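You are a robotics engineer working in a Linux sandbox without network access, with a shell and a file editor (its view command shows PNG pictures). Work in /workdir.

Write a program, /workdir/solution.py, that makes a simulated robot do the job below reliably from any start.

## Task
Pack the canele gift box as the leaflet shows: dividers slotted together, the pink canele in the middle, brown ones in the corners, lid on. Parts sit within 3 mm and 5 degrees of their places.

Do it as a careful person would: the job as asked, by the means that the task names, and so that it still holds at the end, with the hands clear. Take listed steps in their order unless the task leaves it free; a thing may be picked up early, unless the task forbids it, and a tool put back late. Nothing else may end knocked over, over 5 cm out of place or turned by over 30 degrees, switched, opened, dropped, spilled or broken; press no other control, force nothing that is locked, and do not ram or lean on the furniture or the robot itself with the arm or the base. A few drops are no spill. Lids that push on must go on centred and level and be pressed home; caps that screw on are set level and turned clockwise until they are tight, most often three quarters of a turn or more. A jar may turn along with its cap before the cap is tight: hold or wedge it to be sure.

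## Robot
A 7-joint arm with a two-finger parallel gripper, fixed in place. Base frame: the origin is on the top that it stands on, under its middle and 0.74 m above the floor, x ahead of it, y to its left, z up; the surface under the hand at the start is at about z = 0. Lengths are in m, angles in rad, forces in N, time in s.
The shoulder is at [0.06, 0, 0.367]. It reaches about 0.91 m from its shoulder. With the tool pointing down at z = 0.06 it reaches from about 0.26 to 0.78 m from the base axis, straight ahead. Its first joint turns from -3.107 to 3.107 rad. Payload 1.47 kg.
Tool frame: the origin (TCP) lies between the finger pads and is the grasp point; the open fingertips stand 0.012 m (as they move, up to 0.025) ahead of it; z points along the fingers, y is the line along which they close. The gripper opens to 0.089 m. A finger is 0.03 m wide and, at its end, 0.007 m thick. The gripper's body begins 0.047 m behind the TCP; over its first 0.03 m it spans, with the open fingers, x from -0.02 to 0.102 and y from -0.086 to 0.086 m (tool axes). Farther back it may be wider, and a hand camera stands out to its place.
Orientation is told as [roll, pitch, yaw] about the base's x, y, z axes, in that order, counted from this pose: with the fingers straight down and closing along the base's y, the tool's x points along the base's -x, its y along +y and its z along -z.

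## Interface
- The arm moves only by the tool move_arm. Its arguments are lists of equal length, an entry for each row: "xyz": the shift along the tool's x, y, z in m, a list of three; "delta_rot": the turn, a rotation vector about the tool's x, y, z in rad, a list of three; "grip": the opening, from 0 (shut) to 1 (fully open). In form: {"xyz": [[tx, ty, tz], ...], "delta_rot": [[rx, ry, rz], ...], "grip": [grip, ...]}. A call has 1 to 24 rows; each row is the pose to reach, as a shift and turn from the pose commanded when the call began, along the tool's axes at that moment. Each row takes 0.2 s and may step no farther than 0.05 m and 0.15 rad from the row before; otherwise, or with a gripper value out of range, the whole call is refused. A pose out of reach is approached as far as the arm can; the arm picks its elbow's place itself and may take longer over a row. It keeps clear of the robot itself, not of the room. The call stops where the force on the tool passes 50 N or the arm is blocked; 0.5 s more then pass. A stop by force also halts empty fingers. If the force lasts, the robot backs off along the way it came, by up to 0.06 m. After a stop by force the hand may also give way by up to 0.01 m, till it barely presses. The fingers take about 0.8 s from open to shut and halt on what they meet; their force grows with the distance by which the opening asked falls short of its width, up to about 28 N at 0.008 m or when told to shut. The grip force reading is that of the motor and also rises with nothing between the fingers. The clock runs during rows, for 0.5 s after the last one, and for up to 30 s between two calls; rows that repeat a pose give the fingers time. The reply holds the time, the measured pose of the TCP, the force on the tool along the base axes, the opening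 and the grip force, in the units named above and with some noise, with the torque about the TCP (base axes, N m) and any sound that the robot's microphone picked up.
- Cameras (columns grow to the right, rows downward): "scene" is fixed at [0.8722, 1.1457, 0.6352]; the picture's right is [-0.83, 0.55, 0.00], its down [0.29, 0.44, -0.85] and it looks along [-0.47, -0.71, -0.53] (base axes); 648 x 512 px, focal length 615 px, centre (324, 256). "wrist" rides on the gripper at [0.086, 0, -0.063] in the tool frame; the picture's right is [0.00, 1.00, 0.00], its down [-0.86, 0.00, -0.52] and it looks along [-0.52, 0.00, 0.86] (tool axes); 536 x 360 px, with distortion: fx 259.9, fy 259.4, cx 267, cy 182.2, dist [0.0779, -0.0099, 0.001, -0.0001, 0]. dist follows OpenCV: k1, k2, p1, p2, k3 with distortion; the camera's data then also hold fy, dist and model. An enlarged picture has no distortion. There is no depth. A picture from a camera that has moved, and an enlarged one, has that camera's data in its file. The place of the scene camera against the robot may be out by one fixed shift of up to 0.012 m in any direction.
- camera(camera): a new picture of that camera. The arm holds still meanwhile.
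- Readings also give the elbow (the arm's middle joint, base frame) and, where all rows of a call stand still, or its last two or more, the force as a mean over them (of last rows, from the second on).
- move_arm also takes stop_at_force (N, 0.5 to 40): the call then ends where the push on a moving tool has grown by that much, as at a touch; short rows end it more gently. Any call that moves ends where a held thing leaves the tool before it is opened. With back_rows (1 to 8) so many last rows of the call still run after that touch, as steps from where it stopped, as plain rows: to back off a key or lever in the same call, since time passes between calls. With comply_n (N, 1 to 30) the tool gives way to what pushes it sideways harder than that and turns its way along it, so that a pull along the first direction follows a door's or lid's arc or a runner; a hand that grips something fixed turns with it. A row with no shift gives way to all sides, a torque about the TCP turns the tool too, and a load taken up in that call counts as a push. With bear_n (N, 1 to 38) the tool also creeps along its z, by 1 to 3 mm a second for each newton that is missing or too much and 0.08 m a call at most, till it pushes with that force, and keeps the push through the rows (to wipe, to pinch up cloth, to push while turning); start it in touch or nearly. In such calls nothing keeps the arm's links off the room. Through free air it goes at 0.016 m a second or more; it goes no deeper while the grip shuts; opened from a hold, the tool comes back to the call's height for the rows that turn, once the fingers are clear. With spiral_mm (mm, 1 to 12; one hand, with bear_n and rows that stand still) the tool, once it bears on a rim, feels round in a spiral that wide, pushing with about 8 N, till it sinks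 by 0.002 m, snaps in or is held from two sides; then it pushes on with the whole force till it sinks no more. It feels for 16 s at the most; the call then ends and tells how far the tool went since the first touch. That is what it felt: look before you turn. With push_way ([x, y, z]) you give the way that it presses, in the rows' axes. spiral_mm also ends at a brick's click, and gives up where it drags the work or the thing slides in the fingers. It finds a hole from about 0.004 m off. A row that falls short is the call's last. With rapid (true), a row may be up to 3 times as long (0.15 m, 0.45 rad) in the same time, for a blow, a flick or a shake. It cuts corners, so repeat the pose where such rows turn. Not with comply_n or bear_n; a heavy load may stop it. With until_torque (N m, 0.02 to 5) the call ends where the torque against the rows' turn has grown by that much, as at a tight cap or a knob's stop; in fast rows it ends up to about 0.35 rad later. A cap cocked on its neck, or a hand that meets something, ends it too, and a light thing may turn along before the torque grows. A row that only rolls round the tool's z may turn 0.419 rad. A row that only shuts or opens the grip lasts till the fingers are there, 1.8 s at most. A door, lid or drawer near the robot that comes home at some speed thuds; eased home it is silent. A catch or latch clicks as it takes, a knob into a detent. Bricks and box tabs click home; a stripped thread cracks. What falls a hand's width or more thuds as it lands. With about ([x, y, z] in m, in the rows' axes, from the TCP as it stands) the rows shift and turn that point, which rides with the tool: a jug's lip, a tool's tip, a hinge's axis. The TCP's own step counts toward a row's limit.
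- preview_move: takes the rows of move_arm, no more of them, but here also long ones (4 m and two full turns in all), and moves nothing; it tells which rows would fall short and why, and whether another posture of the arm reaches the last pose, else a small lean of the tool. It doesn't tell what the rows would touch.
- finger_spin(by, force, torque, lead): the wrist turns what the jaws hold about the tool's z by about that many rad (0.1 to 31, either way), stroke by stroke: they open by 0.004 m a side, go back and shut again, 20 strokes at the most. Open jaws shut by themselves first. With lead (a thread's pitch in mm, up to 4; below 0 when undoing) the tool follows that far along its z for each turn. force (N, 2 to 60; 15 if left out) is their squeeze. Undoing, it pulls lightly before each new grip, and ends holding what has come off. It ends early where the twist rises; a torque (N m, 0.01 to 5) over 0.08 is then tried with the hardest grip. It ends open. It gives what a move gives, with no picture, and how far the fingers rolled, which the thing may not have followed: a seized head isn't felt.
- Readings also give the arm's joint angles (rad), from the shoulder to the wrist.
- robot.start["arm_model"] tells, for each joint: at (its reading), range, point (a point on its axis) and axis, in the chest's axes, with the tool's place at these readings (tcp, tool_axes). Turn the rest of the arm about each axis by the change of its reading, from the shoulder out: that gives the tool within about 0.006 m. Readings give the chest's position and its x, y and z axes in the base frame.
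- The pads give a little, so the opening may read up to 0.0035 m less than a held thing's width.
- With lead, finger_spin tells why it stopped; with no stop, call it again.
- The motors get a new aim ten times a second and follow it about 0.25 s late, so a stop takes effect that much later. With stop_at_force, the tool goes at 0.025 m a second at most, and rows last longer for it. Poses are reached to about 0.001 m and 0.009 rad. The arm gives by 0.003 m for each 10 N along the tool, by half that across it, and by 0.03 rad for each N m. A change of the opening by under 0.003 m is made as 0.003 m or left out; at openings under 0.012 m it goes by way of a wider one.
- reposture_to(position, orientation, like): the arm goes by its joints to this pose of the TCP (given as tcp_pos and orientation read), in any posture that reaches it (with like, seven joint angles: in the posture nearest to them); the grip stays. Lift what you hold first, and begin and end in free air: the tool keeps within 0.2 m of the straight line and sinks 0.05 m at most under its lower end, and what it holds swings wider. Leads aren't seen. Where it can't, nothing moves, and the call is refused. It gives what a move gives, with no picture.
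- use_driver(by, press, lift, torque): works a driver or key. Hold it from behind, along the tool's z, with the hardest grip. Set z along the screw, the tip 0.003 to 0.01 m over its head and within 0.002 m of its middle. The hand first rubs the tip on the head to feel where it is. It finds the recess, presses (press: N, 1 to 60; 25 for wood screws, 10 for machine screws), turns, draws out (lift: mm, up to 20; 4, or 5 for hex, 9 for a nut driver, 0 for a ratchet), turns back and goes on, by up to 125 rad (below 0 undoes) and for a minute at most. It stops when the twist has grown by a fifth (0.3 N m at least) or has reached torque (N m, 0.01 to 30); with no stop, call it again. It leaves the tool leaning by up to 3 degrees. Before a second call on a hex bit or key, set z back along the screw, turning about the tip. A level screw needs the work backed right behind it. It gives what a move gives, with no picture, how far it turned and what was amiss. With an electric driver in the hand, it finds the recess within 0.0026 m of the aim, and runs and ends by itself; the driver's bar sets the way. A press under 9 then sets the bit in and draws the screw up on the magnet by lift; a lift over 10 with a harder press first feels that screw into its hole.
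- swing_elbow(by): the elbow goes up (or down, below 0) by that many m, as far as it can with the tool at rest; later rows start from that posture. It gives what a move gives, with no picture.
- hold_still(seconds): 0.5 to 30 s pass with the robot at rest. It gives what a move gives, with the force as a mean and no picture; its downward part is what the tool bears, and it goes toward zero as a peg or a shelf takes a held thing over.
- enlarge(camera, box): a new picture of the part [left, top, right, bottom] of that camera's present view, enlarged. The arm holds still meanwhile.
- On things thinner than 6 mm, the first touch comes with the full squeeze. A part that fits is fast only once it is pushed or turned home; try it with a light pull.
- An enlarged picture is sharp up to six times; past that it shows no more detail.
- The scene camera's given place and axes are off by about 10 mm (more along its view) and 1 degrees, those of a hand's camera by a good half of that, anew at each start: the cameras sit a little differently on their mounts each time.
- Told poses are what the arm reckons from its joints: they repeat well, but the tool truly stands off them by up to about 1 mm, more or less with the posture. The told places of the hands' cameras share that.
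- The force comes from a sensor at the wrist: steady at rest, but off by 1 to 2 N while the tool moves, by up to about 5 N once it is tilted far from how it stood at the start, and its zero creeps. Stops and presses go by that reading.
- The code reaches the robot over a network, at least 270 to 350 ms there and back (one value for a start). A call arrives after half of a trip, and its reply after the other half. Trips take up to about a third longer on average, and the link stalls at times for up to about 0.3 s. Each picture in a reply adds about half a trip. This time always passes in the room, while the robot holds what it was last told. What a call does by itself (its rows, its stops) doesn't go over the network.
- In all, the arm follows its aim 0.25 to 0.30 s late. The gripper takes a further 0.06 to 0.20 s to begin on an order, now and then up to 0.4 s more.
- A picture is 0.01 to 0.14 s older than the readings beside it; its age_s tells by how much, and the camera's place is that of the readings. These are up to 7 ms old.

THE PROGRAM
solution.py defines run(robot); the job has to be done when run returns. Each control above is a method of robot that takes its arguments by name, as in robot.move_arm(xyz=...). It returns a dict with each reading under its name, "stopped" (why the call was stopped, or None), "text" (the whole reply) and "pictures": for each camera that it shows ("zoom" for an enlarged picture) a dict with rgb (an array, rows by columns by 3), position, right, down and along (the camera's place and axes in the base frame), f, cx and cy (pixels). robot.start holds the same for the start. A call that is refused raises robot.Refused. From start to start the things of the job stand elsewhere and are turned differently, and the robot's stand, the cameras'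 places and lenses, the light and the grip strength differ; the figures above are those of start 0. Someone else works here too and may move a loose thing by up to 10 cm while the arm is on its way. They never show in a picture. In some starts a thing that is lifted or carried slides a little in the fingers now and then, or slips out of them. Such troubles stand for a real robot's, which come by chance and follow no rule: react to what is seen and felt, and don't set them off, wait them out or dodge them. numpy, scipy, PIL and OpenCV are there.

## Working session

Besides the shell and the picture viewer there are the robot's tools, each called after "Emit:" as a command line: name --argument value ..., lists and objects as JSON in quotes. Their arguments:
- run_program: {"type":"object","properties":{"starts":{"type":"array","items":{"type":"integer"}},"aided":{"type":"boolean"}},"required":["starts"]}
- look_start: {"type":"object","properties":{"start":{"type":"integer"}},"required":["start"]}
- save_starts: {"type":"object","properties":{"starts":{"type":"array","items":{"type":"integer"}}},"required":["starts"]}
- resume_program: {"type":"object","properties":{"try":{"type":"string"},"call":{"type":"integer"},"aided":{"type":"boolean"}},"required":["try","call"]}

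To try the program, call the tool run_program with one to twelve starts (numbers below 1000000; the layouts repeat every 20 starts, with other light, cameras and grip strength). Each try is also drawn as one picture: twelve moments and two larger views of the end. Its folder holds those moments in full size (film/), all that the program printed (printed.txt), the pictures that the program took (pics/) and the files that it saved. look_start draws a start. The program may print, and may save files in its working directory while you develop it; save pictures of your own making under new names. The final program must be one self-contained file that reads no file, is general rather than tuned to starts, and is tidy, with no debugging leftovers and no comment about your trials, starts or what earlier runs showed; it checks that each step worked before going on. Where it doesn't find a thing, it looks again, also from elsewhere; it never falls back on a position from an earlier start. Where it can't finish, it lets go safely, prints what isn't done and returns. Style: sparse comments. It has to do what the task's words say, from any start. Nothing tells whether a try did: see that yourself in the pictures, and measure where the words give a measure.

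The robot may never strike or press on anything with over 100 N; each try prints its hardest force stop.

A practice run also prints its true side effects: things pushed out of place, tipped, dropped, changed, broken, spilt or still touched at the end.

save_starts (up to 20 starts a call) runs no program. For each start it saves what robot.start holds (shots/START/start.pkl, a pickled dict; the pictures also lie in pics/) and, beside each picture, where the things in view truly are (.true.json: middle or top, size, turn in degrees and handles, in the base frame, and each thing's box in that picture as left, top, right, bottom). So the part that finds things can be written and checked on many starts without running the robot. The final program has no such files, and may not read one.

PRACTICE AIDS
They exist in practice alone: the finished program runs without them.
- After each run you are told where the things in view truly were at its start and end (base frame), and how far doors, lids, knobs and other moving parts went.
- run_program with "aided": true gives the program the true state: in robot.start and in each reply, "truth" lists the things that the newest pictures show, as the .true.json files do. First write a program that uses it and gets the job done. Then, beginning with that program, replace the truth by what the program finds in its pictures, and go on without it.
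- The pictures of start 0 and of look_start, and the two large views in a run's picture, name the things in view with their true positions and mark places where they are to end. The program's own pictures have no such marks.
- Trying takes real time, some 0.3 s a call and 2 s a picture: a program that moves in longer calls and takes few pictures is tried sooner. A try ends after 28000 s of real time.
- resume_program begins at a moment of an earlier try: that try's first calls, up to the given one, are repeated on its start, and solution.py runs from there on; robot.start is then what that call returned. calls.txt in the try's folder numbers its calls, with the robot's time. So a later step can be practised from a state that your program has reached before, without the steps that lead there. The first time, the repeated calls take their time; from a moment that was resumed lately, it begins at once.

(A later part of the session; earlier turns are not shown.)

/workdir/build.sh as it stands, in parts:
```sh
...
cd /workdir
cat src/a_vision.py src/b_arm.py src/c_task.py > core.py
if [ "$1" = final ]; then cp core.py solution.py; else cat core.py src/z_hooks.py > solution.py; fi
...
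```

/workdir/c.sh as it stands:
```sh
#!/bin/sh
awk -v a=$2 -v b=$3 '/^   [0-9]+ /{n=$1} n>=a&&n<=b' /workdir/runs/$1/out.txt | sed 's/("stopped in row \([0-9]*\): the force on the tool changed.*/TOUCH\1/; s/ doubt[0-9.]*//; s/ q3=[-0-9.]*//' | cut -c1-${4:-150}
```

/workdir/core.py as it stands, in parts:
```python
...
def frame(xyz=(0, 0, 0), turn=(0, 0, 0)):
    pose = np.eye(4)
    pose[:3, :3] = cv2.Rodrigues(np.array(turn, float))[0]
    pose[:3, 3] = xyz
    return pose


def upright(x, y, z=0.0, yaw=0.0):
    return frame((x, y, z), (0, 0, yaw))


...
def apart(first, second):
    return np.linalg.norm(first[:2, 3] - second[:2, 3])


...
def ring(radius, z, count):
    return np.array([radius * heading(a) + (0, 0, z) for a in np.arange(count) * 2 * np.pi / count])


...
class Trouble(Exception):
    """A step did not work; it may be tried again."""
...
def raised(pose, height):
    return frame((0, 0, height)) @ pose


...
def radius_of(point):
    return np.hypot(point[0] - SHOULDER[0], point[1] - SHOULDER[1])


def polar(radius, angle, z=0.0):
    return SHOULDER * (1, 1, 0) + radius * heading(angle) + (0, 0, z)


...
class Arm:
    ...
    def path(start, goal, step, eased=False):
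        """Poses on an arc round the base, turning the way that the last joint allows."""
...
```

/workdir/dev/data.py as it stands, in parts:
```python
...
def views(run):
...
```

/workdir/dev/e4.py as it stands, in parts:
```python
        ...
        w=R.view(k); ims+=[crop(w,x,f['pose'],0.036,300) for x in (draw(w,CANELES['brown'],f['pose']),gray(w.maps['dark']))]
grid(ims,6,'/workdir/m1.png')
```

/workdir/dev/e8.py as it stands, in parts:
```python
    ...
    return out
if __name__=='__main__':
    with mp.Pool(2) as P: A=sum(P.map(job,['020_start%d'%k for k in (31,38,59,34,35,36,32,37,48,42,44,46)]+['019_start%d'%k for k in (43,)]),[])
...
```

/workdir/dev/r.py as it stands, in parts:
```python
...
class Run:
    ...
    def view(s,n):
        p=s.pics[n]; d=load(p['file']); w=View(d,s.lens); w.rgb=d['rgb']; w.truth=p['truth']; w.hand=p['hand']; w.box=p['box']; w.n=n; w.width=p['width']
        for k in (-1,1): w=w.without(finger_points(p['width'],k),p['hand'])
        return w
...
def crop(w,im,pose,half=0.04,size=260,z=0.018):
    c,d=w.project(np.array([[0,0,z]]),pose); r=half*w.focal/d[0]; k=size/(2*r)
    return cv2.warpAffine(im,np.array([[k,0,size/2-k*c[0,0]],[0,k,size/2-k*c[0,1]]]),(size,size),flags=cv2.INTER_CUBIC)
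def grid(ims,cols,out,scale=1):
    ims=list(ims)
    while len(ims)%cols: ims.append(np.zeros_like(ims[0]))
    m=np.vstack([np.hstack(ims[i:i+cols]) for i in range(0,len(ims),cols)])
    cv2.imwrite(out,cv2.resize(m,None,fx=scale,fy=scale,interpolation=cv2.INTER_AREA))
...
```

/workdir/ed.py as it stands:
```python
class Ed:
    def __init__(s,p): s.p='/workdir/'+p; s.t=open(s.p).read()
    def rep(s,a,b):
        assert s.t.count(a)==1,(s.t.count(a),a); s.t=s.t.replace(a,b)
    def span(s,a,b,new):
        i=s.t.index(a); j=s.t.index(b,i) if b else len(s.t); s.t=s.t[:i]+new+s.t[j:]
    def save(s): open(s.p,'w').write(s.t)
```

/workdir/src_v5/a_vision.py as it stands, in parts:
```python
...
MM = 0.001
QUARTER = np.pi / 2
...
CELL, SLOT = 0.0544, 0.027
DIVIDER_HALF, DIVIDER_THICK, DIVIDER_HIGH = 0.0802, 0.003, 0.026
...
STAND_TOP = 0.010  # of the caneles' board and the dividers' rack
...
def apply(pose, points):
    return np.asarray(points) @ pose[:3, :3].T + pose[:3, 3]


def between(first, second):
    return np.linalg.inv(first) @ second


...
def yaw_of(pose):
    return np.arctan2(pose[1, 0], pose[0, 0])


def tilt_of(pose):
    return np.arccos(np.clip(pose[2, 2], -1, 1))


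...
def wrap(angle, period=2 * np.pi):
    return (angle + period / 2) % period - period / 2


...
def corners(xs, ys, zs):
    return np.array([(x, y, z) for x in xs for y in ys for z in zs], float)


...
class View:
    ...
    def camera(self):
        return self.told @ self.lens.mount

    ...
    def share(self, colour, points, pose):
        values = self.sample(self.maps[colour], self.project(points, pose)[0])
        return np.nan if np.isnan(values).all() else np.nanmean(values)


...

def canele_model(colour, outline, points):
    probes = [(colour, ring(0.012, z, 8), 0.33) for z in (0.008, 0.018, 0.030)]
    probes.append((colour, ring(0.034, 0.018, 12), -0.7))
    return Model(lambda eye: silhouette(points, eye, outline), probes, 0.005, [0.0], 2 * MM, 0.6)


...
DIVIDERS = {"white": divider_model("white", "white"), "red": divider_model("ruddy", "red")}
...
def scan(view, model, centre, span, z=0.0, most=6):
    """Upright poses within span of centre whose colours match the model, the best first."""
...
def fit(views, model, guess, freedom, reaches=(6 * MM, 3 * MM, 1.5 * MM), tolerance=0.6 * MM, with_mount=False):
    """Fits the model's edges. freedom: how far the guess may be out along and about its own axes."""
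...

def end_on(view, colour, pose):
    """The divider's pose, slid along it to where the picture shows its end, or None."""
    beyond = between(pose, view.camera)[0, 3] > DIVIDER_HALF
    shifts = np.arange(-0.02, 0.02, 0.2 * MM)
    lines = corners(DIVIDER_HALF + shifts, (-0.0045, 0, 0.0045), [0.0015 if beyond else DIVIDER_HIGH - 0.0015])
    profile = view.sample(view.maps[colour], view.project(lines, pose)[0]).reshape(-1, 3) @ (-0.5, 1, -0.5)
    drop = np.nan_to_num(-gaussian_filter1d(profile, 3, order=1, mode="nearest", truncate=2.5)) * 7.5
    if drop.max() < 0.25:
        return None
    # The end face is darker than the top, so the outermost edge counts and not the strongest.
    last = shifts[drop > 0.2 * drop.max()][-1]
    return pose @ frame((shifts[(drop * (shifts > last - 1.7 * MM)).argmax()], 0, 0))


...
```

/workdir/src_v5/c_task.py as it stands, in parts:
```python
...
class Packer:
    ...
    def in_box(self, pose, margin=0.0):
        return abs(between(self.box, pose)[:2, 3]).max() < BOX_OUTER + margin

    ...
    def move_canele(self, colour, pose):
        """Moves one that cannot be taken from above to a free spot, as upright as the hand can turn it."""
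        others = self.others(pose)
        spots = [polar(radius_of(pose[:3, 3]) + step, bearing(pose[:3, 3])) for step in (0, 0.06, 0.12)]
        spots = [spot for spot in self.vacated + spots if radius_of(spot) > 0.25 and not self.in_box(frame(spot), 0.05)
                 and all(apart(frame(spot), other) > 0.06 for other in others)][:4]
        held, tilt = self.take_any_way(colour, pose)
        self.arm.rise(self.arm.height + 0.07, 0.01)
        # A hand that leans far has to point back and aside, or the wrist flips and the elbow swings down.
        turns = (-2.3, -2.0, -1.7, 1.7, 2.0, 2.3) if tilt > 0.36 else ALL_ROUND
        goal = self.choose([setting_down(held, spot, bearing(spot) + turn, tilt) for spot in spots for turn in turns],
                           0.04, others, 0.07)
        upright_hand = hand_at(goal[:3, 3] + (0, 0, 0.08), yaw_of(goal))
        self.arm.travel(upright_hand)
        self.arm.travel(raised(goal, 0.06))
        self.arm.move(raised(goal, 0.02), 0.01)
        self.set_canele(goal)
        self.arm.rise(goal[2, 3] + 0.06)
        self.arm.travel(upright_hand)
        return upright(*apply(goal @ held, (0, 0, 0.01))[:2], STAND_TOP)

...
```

```bash
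cd /workdir && python - <<'EOF'
from ed import Ed
e=Ed('src/c_task.py')
e.span('''        spots = [polar(radius_of(pose[:3, 3]) + step''','''        held, tilt = self.take_any_way''','''        # Only where a canele has been is there sure to be something under it.
        spots = [spot + shift for shift in [0, *ring(0.015, 0, 6)] for spot in self.vacated + [pose[:3, 3]]]
        spots = [spot for spot in spots if radius_of(spot) > 0.25 and not self.in_box(frame(spot), 0.05)
                 and all(apart(frame(spot), other) > 0.055 for other in others)][:4]
        if not spots:
            raise Trouble("there is no room to set the canele down")
''')
e.save()
EOF
./build.sh; cat dev/off.py | head -40; grep -h FELL runs/027_*/printed.txt | head -30; cat dev/f6.py | head -60
```

```text
1499 solution.py
import json,glob,cv2,numpy as np,pickle,os
from scipy.spatial.transform import Rotation as Rot
np.set_printoptions(suppress=True,linewidth=200,precision=4)
def load(f):
    f=glob.glob(f+'*.png')[0] if not f.endswith('.png') else f
    d=json.load(open(f[:-4]+'.json'))
    d={k:(np.array(v) if isinstance(v,list) else v) for k,v in d.items()}
    d['rgb']=cv2.imread(f)[:,:,::-1].copy(); d['file']=f
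    return d
def proj(d,P,m=np.zeros(6)):
    R=np.array([d['right'],d['down'],d['along']]); R=Rot.from_matrix(R).as_matrix()
    c=((P-d['position'])@R.T-m[3:6])@Rot.from_rotvec(m[:3]).as_matrix()
    x,y=c[...,0]/c[...,2],c[...,1]/c[...,2]
    if 'dist' in d:
        k1,k2,p1,p2,k3=d['dist']; r=x*x+y*y; s=1+k1*r+k2*r*r
        x,y=x*s+2*p1*x*y+p2*(r+2*x*x),y*s+p1*(r+2*y*y)+2*p2*x*y
    k=1+(m[6] if len(m)>6 else 0)
    return np.stack([d['f']*x*k+d['cx'],d.get('fy',d['f'])*y*k+d['cy']],-1)
def rz(a): return Rot.from_rotvec([0,0,a]).as_matrix()
FELL 49 white [31. 30. 35.] yaw 81 tilt 12
FELL 53 white [ 18. 126.   2.] yaw 0 tilt 90
FELL 32 white [ 17. 206.  17.] yaw -2 tilt 117
FELL 71 red [11. 16. 34.] yaw 1 tilt 90
FELL 93 red [  2. 109.   7.] yaw 3 tilt 74
FELL 53 white [-14. 145.  23.] yaw 8 tilt 0
FELL 75 red [17. 68. 34.] yaw 1 tilt 90
FELL 50 white [  7. 118.  25.] yaw 34 tilt 102
FELL 72 red [  8. 237.  17.] yaw -1 tilt 116
FELL 76 red [ 21. -39.  34.] yaw -1 tilt 90
FELL 99 red [ -3. 111.   5.] yaw 7 tilt 75
FELL 49 white [ 14. 104.  10.] yaw 4 tilt 93
FELL 71 red [ 23. 221.  23.] yaw -18 tilt 0
FELL 49 white [25. 75. 45.] yaw 48 tilt 0
FELL 70 red [ 21. 198.  23.] yaw -3 tilt 0
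FELL 71 red [34. 47. 34.] yaw -3 tilt 90
FELL 93 red [ 25. 247.  23.] yaw -8 tilt 0
FELL 47 white [-76. 130.   2.] yaw 4 tilt 90
FELL 67 white [-54. 134.   9.] yaw 35 tilt 74
FELL 31 white [-24.  25.  34.] yaw 86 tilt 11
FELL 52 white [-5.  1. 20.] yaw 81 tilt 90
from r import *
for colour in ('white','red'):
  A={True:[],False:[]}
  for d in sorted(glob.glob('/workdir/runs/02[05]_start*')):
    R=Run(os.path.basename(d))
    for f in R.fits('divider_sits','div-'+colour):
        n=f['n'][0]; w=R.view(n); pose=f['pose']
        mid=apply(pose,(0,0,.013)); T=tru(w,'box divider')
        there=bool(T) and min(np.linalg.norm(t['centre']-mid) for t in T)<0.004
        e=[min(w.share(c, corners(np.linspace(x, x + 0.03, 7), [0], [z]), pose) for x in (-0.07, 0.04)) for c,z in ((colour,DIVIDER_HIGH),(DIVIDERS[colour].probes[0][0],DIVIDER_HIGH),(DIVIDERS[colour].probes[0][0],DIVIDER_HIGH-0.002))]
        A[there].append([f['match']]+e)
  print(colour,'there',np.sort(A[True],0)[:3].round(2).tolist(),'not',np.sort(A[False],0)[-2:].round(2).tolist(),len(A[False]))
```

```bash
cd /workdir/dev && cat > g1.py <<'EOF'
from r import *
import re
CASES=[]
for d in sorted(glob.glob('/workdir/runs/027_start*')):
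    R=Run(os.path.basename(d))
    for l in open(d+'/out.txt'):
        if l.startswith('FELL'):
            _,n,colour,rest=l.split(' ',3); n=int(n)
            t=eval(rest.replace('array','np.array'))
            ns=[k for k in sorted(R.pics) if k>=n][:4]
            ns=[k for k in ns if k<=n+12 and R.pics[k]['who'][-1] in('_run','look_at') and '_run' in R.pics[k]['who'][-2:]]
            CASES.append((R,ns,colour,t))
if __name__=='__main__':
    ims=[]
    for R,ns,c,t in CASES:
        print(os.path.basename(R.dir),ns,c,t['centre'],t['yaw'],t['tilt'],t['size'] if 'size' in t else '')
        w=R.view(ns[0]); im=np.ascontiguousarray(w.rgb[:,:,::-1])
        ims.append(crop(w,im,upright(*t['centre']),0.125,300,0))
    grid(ims,6,'/workdir/m1.png')
EOF
python g1.py
```

```text
027_start20 [49] white [0.502, 0.364, 0.035] -91.0 12 [0.161, 0.003, 0.026]
027_start22 [53, 55, 57] white [0.423, 0.497, 0.002] -180.0 90 [0.161, 0.003, 0.026]
027_start23 [32] white [0.4, 0.57, 0.017] -180.0 117 [0.161, 0.003, 0.026]
027_start24 [71, 73, 75, 78] red [0.496, 0.349, 0.034] 173.0 90 [0.161, 0.003, 0.026]
027_start24 [93, 95, 97] red [0.5, 0.442, 0.007] 175.0 74 [0.161, 0.003, 0.026]
027_start26 [53, 55, 57, 60] white [0.513, -0.404, 0.023] 97.0 0 [0.161, 0.003, 0.026]
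027_start26 [75, 77, 79, 82] red [0.436, -0.434, 0.034] 90.0 90 [0.161, 0.003, 0.026]
027_start28 [50, 52, 54, 57] white [0.467, 0.434, 0.025] -145.0 102 [0.161, 0.003, 0.026]
027_start28 [72] red [0.465, 0.553, 0.017] 180.0 116 [0.161, 0.003, 0.026]
027_start32 [76, 78, 80, 83] red [0.469, 0.29, 0.034] 170.0 90 [0.161, 0.003, 0.026]
027_start32 [99, 101, 103, 105] red [0.469, 0.442, 0.005] 178.0 75 [0.161, 0.003, 0.026]
027_start33 [49, 51, 53, 56] white [0.4, 0.432, 0.01] -171.0 93 [0.161, 0.003, 0.026]
027_start33 [71] red [0.399, 0.549, 0.023] 167.0 0 [0.161, 0.003, 0.026]
027_start34 [49, 51, 54, 56] white [0.415, 0.403, 0.045] -129.0 0 [0.161, 0.003, 0.026]
027_start34 [70, 72, 74, 77] red [0.404, 0.526, 0.023] -180.0 0 [0.161, 0.003, 0.026]
027_start37 [71, 73, 75, 78] red [0.436, 0.377, 0.034] -175.0 90 [0.161, 0.003, 0.026]
027_start37 [93] red [0.399, 0.574, 0.023] -180.0 0 [0.161, 0.003, 0.026]
027_start39 [47, 49, 51, 53] white [0.322, 0.481, 0.002] -167.0 90 [0.161, 0.003, 0.026]
027_start39 [67, 69, 72, 75] white [0.343, 0.488, 0.009] -136.0 74 [0.161, 0.003, 0.026]
027_start43 [31, 33, 35, 37] white [0.367, 0.387, 0.034] -92.0 11 [0.161, 0.003, 0.026]
027_start43 [52, 54, 57, 59] white [0.387, 0.364, 0.02] -97.0 90 [0.161, 0.003, 0.026]
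```

View /workdir/m1.png

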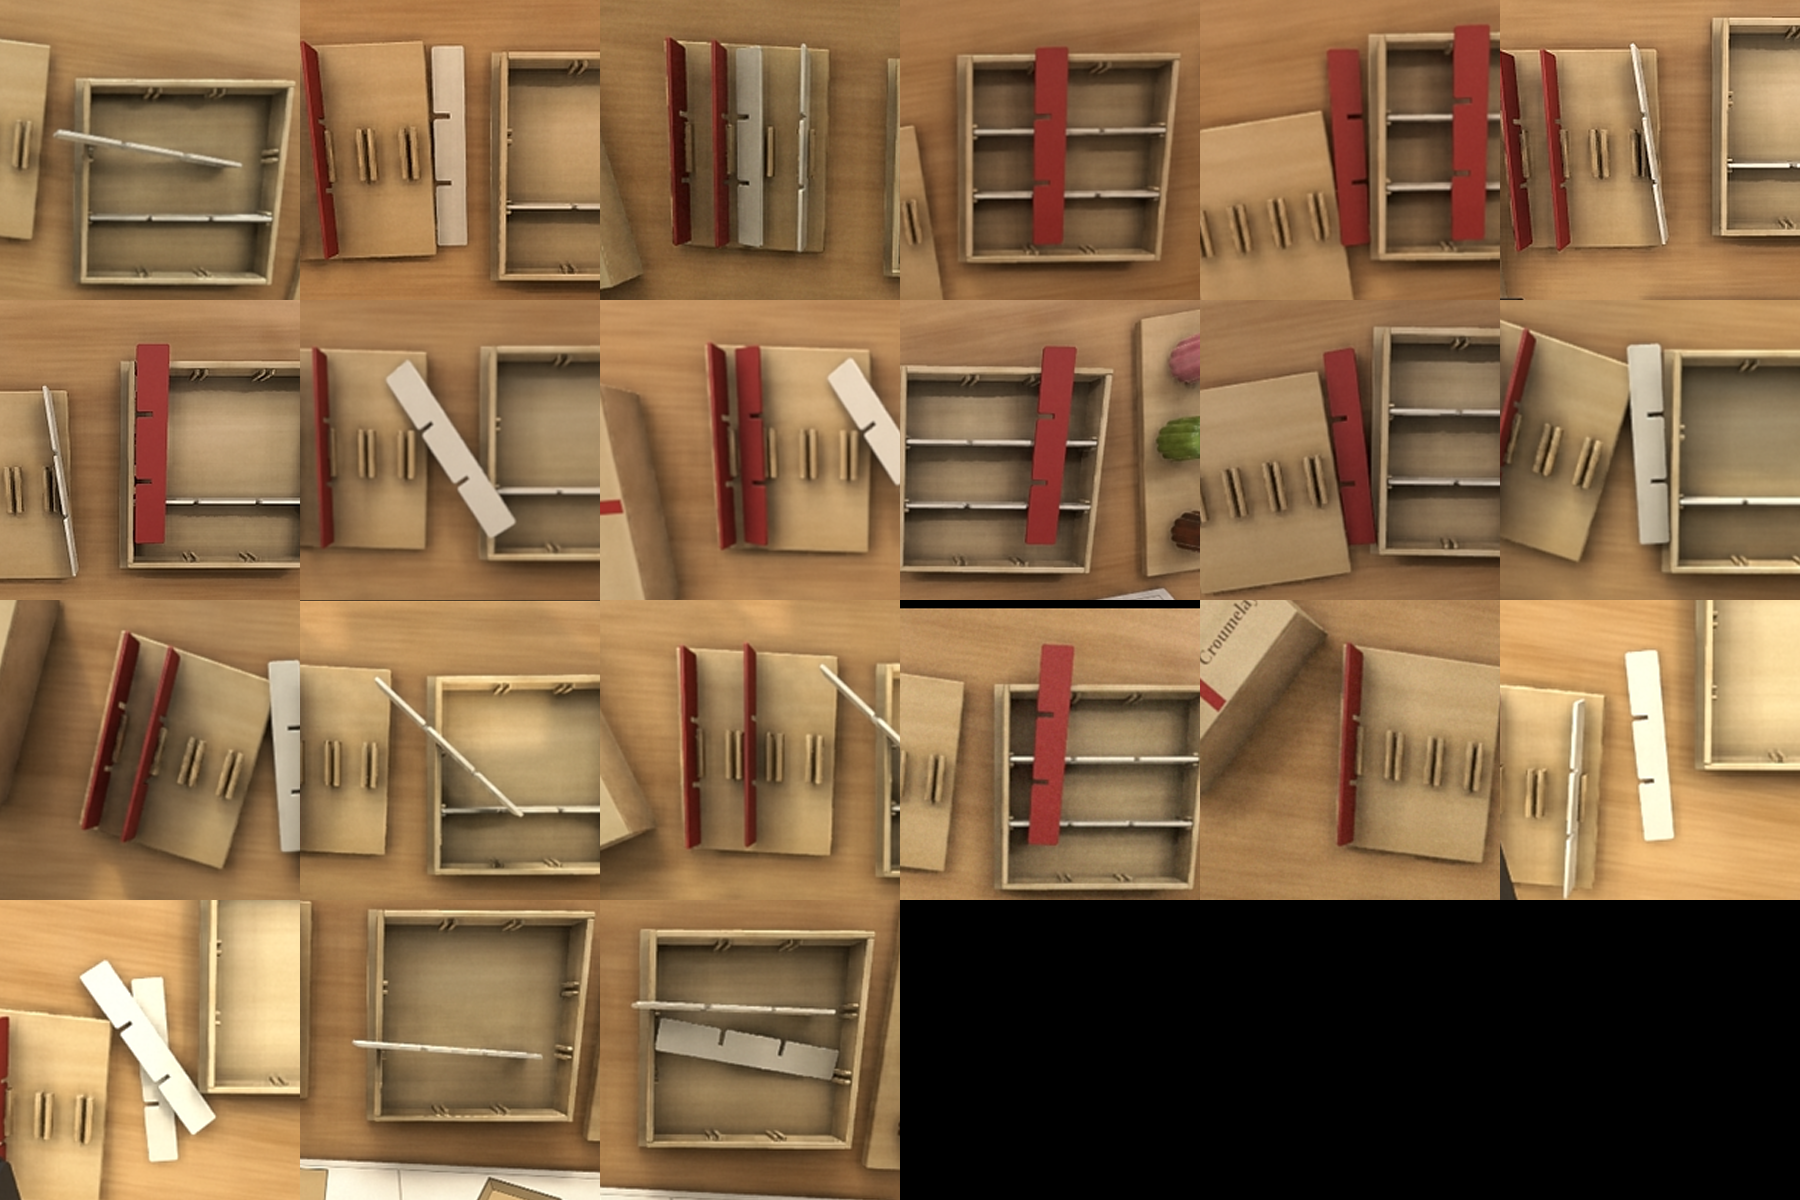

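```bash
cd /workdir && python - <<'EOF'
from ed import Ed
e=Ed('src/a_vision.py')
e.rep('''def canele_model(''','''def lying_model(standing):
    """For the search only: a divider on its face."""
    colour, along, z = standing.probes[0][0], np.linspace(-0.075, 0.075, 8), [DIVIDER_HIGH / 2]
    probes = [(colour, corners(along, (-0.009, 0, 0.009), z), 1.0), (colour, corners(along, (-0.018, 0.018), z), -0.6),
              (colour, corners((-0.087, 0.087), (-0.006, 0.006), z), -0.4)]
    return standing._replace(probes=probes, yaws=standing.yaws[::2], grid=2 * MM)


def canele_model(''')
e.rep('''def end_on(''','''def fit_divider(views, colour, guess):
    """A divider that may lie or lean in any way; the first view is one from which the guess was made."""
    model, centre = DIVIDERS[colour], frame((0, 0, DIVIDER_HIGH / 2))
    eye, seen = views[0].camera[:3, 3], apply(guess, centre[:3, 3])
    guesses = [upright(*seen + (eye - seen) * (z - seen[2]) / (eye[2] - seen[2]), yaw_of(guess)) @ frame(turn=(roll, 0, 0))
               for z in (0.004, 0.014, 0.024, 0.034, 0.044) for roll in (0, -1, 1, QUARTER)]
    fits = [fit(views, model, middle @ np.linalg.inv(centre), (0.01, 0.01, 0.01, 0.3, 0.2, 0.2), (0.008, 0.005, 0.003, 0.0015), MM)
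            for middle in guesses]
    best = max(fits, key=lambda found: found.match)
    low, high = (np.nanmean([view.share(model.probes[0][0], corners((-SLOT, SLOT), [0], z + np.array([-0.002, 0, 0.002])), best.pose)
                             for view in views]) for z in (0.006, 0.02))
    print(round(low, 2), round(high, 2))
    if tilt_of(best.pose) > 0.7 and (high < low) != (colour == "white"):
        return best._replace(pose=best.pose @ centre @ frame(turn=(np.pi, 0, 0)) @ np.linalg.inv(centre))
    return best


def end_on(''')
e.save()
EOF
./build.sh; cd dev; cat > g2.py <<'EOF'
from g1 import *
import time
for R,ns,c,t in CASES:
    w=R.view(ns[0]); spot=apply(w.box,(0,0.1,0)); t0=time.time()
    G=[(k,raised(g,0) ) for k,m in (('s',DIVIDERS[c]),('l',lying_model(DIVIDERS[c]))) for g in scan(w,m,spot,0.2,STAND_TOP)]
    print(os.path.basename(R.dir),ns,c,'true',(apply(np.linalg.inv(w.box),t['centre'])*1000).round(),round(wrap(np.radians(t['yaw'])-yaw_of(w.box),np.pi)*57.3),t['tilt'],'%.1fs'%(time.time()-t0))
    print('    ',' '.join('%s(%d,%d,%d)'%(k,*between(w.box,g)[:2,3]*1000,wrap(yaw_of(between(w.box,g)),np.pi)*57.3) for k,g in G))
    if len(ns)<3: continue
    g=min(G,key=lambda g:np.linalg.norm(g[1][:2,3]-t['centre'][:2])+0.05*abs(wrap(yaw_of(g[1])-np.radians(t['yaw']),np.pi)))[1]
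    V=[w]+[R.view(n) for n in (ns[1],ns[-1])]; t0=time.time()
    f=fit_divider(V,c,g); mid=apply(f.pose,(0,0,.013))
    print('     FIT m%.2f err'%f.match,((mid-t['centre'])*1000).round(1),'tilt %.0f'%np.degrees(tilt_of(f.pose)),'dyaw %.1f'%(wrap(yaw_of(f.pose)-np.radians(t['yaw']),np.pi)*57.3),'doubt',(f.doubt*1000).round(1),'%.1fs'%(time.time()-t0))
EOF
python g2.py
```

```text
1524 solution.py
027_start20 [49] white true [31. 30. 35.] 81 12 0.2s
     s(32,30,80) s(-25,0,89)
027_start22 [53, 55, 57] white true [ 18. 126.   2.] 0 90 0.2s
     s(-26,2,-89) l(13,124,0) l(-153,35,-89)
0.91 0.0
     FIT m0.93 err [ 0.3  0.1 -0. ] tilt 80 dyaw 0.4 doubt [ 0.2  0.2  0.1 13.7  2.7  4.5] 0.6s
027_start23 [32] white true [ 17. 206.  17.] -2 117 0.2s
     s(16,160,-2) l(16,205,-2) l(-145,65,87)
027_start24 [71, 73, 75, 78] red true [11. 16. 34.] 1 90 0.2s
     s(-68,234,6) s(11,6,1) l(11,14,1) l(-16,12,1) l(-66,234,7) l(40,14,1)
1.0 0.2
     FIT m0.94 err [-0.3  0.3 -1.4] tilt 91 dyaw 0.3 doubt [ 0.1  0.2  0.2 14.7  1.8  3.1] 0.6s
027_start24 [93, 95, 97] red true [  2. 109.   7.] 3 74 0.2s
     s(11,6,1) l(9,14,1) l(0,108,1) l(38,14,1) l(-18,12,1)
1.0 0.79
     FIT m0.88 err [-0.5  0.4 -1.4] tilt 73 dyaw 0.2 doubt [ 0.2  0.2  0.2 10.7  1.2  5.3] 0.6s
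027_start26 [53, 55, 57, 60] white true [-14. 145.  23.] 8 0 0.2s
     s(-25,2,-89) s(-12,144,8)
0.35 0.06
     FIT m0.77 err [-0.2 -1.4  0.4] tilt 2 dyaw -0.1 doubt [0.2 0.1 0.2 5.3 3.6 1.2] 0.6s
027_start26 [75, 77, 79, 82] red true [17. 68. 34.] 1 90 0.2s
     s(18,56,0) s(-16,255,0) l(18,66,0) l(-9,65,0) l(46,64,0) l(-17,253,0)
0.26 1.0
     FIT m0.96 err [-0.5 -0.8 -0.8] tilt 89 dyaw -0.5 doubt [ 0.1  0.2  0.1 14.5  1.4  3.1] 0.6s
027_start28 [50, 52, 54, 57] white true [  7. 118.  25.] 34 102 0.2s
     s(-26,4,-89) l(6,117,31) l(-157,15,88)
0.99 0.0
     FIT m0.98 err [0.1 0.1 0.7] tilt 102 dyaw 0.1 doubt [ 0.1  0.2  0.1 11.1  1.4  3. ] 0.6s
027_start28 [72] red true [  8. 237.  17.] -1 116 0.2s
     s(6,255,-1) l(6,231,-1) l(7,263,-1)
027_start32 [76, 78, 80, 83] red true [ 21. -39.  34.] -1 90 0.2s
     s(-37,203,9) s(22,-49,0) l(23,-44,0) l(-5,-42,0) l(-38,203,9) l(51,-43,0)
1.0 0.06
     FIT m0.93 err [-0.1  0.1 -1.1] tilt 90 dyaw 0.2 doubt [ 0.1  0.2  0.1 12.9  1.8  2.9] 0.6s
027_start32 [99, 101, 103, 105] red true [ -3. 111.   5.] 7 75 0.2s
     s(22,-49,0) l(21,-44,0) l(-3,109,6) l(-6,-44,0) l(49,-43,0) l(30,112,3)
1.0 0.42
     FIT m0.83 err [-1.1 -0.2  0.2] tilt 74 dyaw 0.2 doubt [ 0.2  0.2  0.1 11.8  1.4  3.5] 0.7s
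027_start33 [49, 51, 53, 56] white true [ 14. 104.  10.] 4 93 0.2s
     s(-26,1,89) s(-25,31,87) l(14,106,3)
0.0 0.99
     FIT m0.83 err [ 1.1  0.6 -0.4] tilt 97 dyaw -0.3 doubt [ 0.1  0.2  0.1 13.1  1.8  3.2] 0.6s
027_start33 [71] red true [ 23. 221.  23.] -18 0 0.2s
     s(21,218,-20) s(34,252,-18) l(36,257,-17)
027_start34 [49, 51, 54, 56] white true [25. 75. 45.] 48 0 0.2s
     s(28,74,47) s(-25,-2,89) l(-146,30,86)
0.58 0.18
     FIT m0.67 err [0.3 0.  1.1] tilt 1 dyaw 0.3 doubt [0.2 0.1 0.2 7.4 3.5 2.1] 0.6s
027_start34 [70, 72, 74, 77] red true [ 21. 198.  23.] -3 0 0.2s
     s(22,194,-3) s(19,246,-3) l(19,253,-3)
0.26 1.0
     FIT m0.70 err [-0.5  0.6 -1.1] tilt 3 dyaw 0.2 doubt [0.2 0.1 0.2 5.8 3.6 1.3] 0.6s
027_start37 [71, 73, 75, 78] red true [34. 47. 34.] -3 90 0.2s
     s(33,37,-3) s(25,246,-6) l(34,46,-2) l(62,44,-2) l(25,251,-8) l(6,46,-2)
1.0 0.27
     FIT m0.87 err [ 0.8  0.1 -1.1] tilt 93 dyaw -0.3 doubt [ 0.2  0.2  0.2 15.5  1.8  3.3] 0.6s
027_start37 [93] red true [ 25. 247.  23.] -8 0 0.2s
     s(35,37,-3) s(25,246,-6) l(36,46,-2) l(64,44,-2) l(24,244,-8) l(8,46,-2)
027_start39 [47, 49, 51, 53] white true [-76. 130.   2.] 4 90 0.2s
     l(-70,127,6)
0.0 0.96
     FIT m0.83 err [ 0.7 -0.2 -0.3] tilt 83 dyaw 0.5 doubt [ 0.1  0.2  0.2 13.6  1.4  3.2] 0.6s
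027_start39 [67, 69, 72, 75] white true [-54. 134.   9.] 35 74 0.2s
     l(-51,132,33)
0.02 0.97
     FIT m0.96 err [0.8 0.2 0.8] tilt 70 dyaw -0.4 doubt [ 0.2  0.1  0.1 10.4  1.2  3.2] 0.6s
027_start43 [31, 33, 35, 37] white true [-24.  25.  34.] 86 11 0.2s
     s(-22,27,86) s(15,160,-2) l(-144,-66,87)
0.73 0.27
     FIT m0.88 err [0.4 0.8 0.3] tilt 11 dyaw -0.4 doubt [0.1 0.1 0.2 5.3 3.2 1.2] 0.6s
027_start43 [52, 54, 57, 59] white true [-5.  1. 20.] 81 90 0.2s
     s(28,19,87) l(-3,12,81)
0.83 0.0
     FIT m0.84 err [-0.1  0.  -0.3] tilt 96 dyaw -0.3 doubt [ 0.1  0.2  0.1 13.5  1.7  3. ] 0.6s
```

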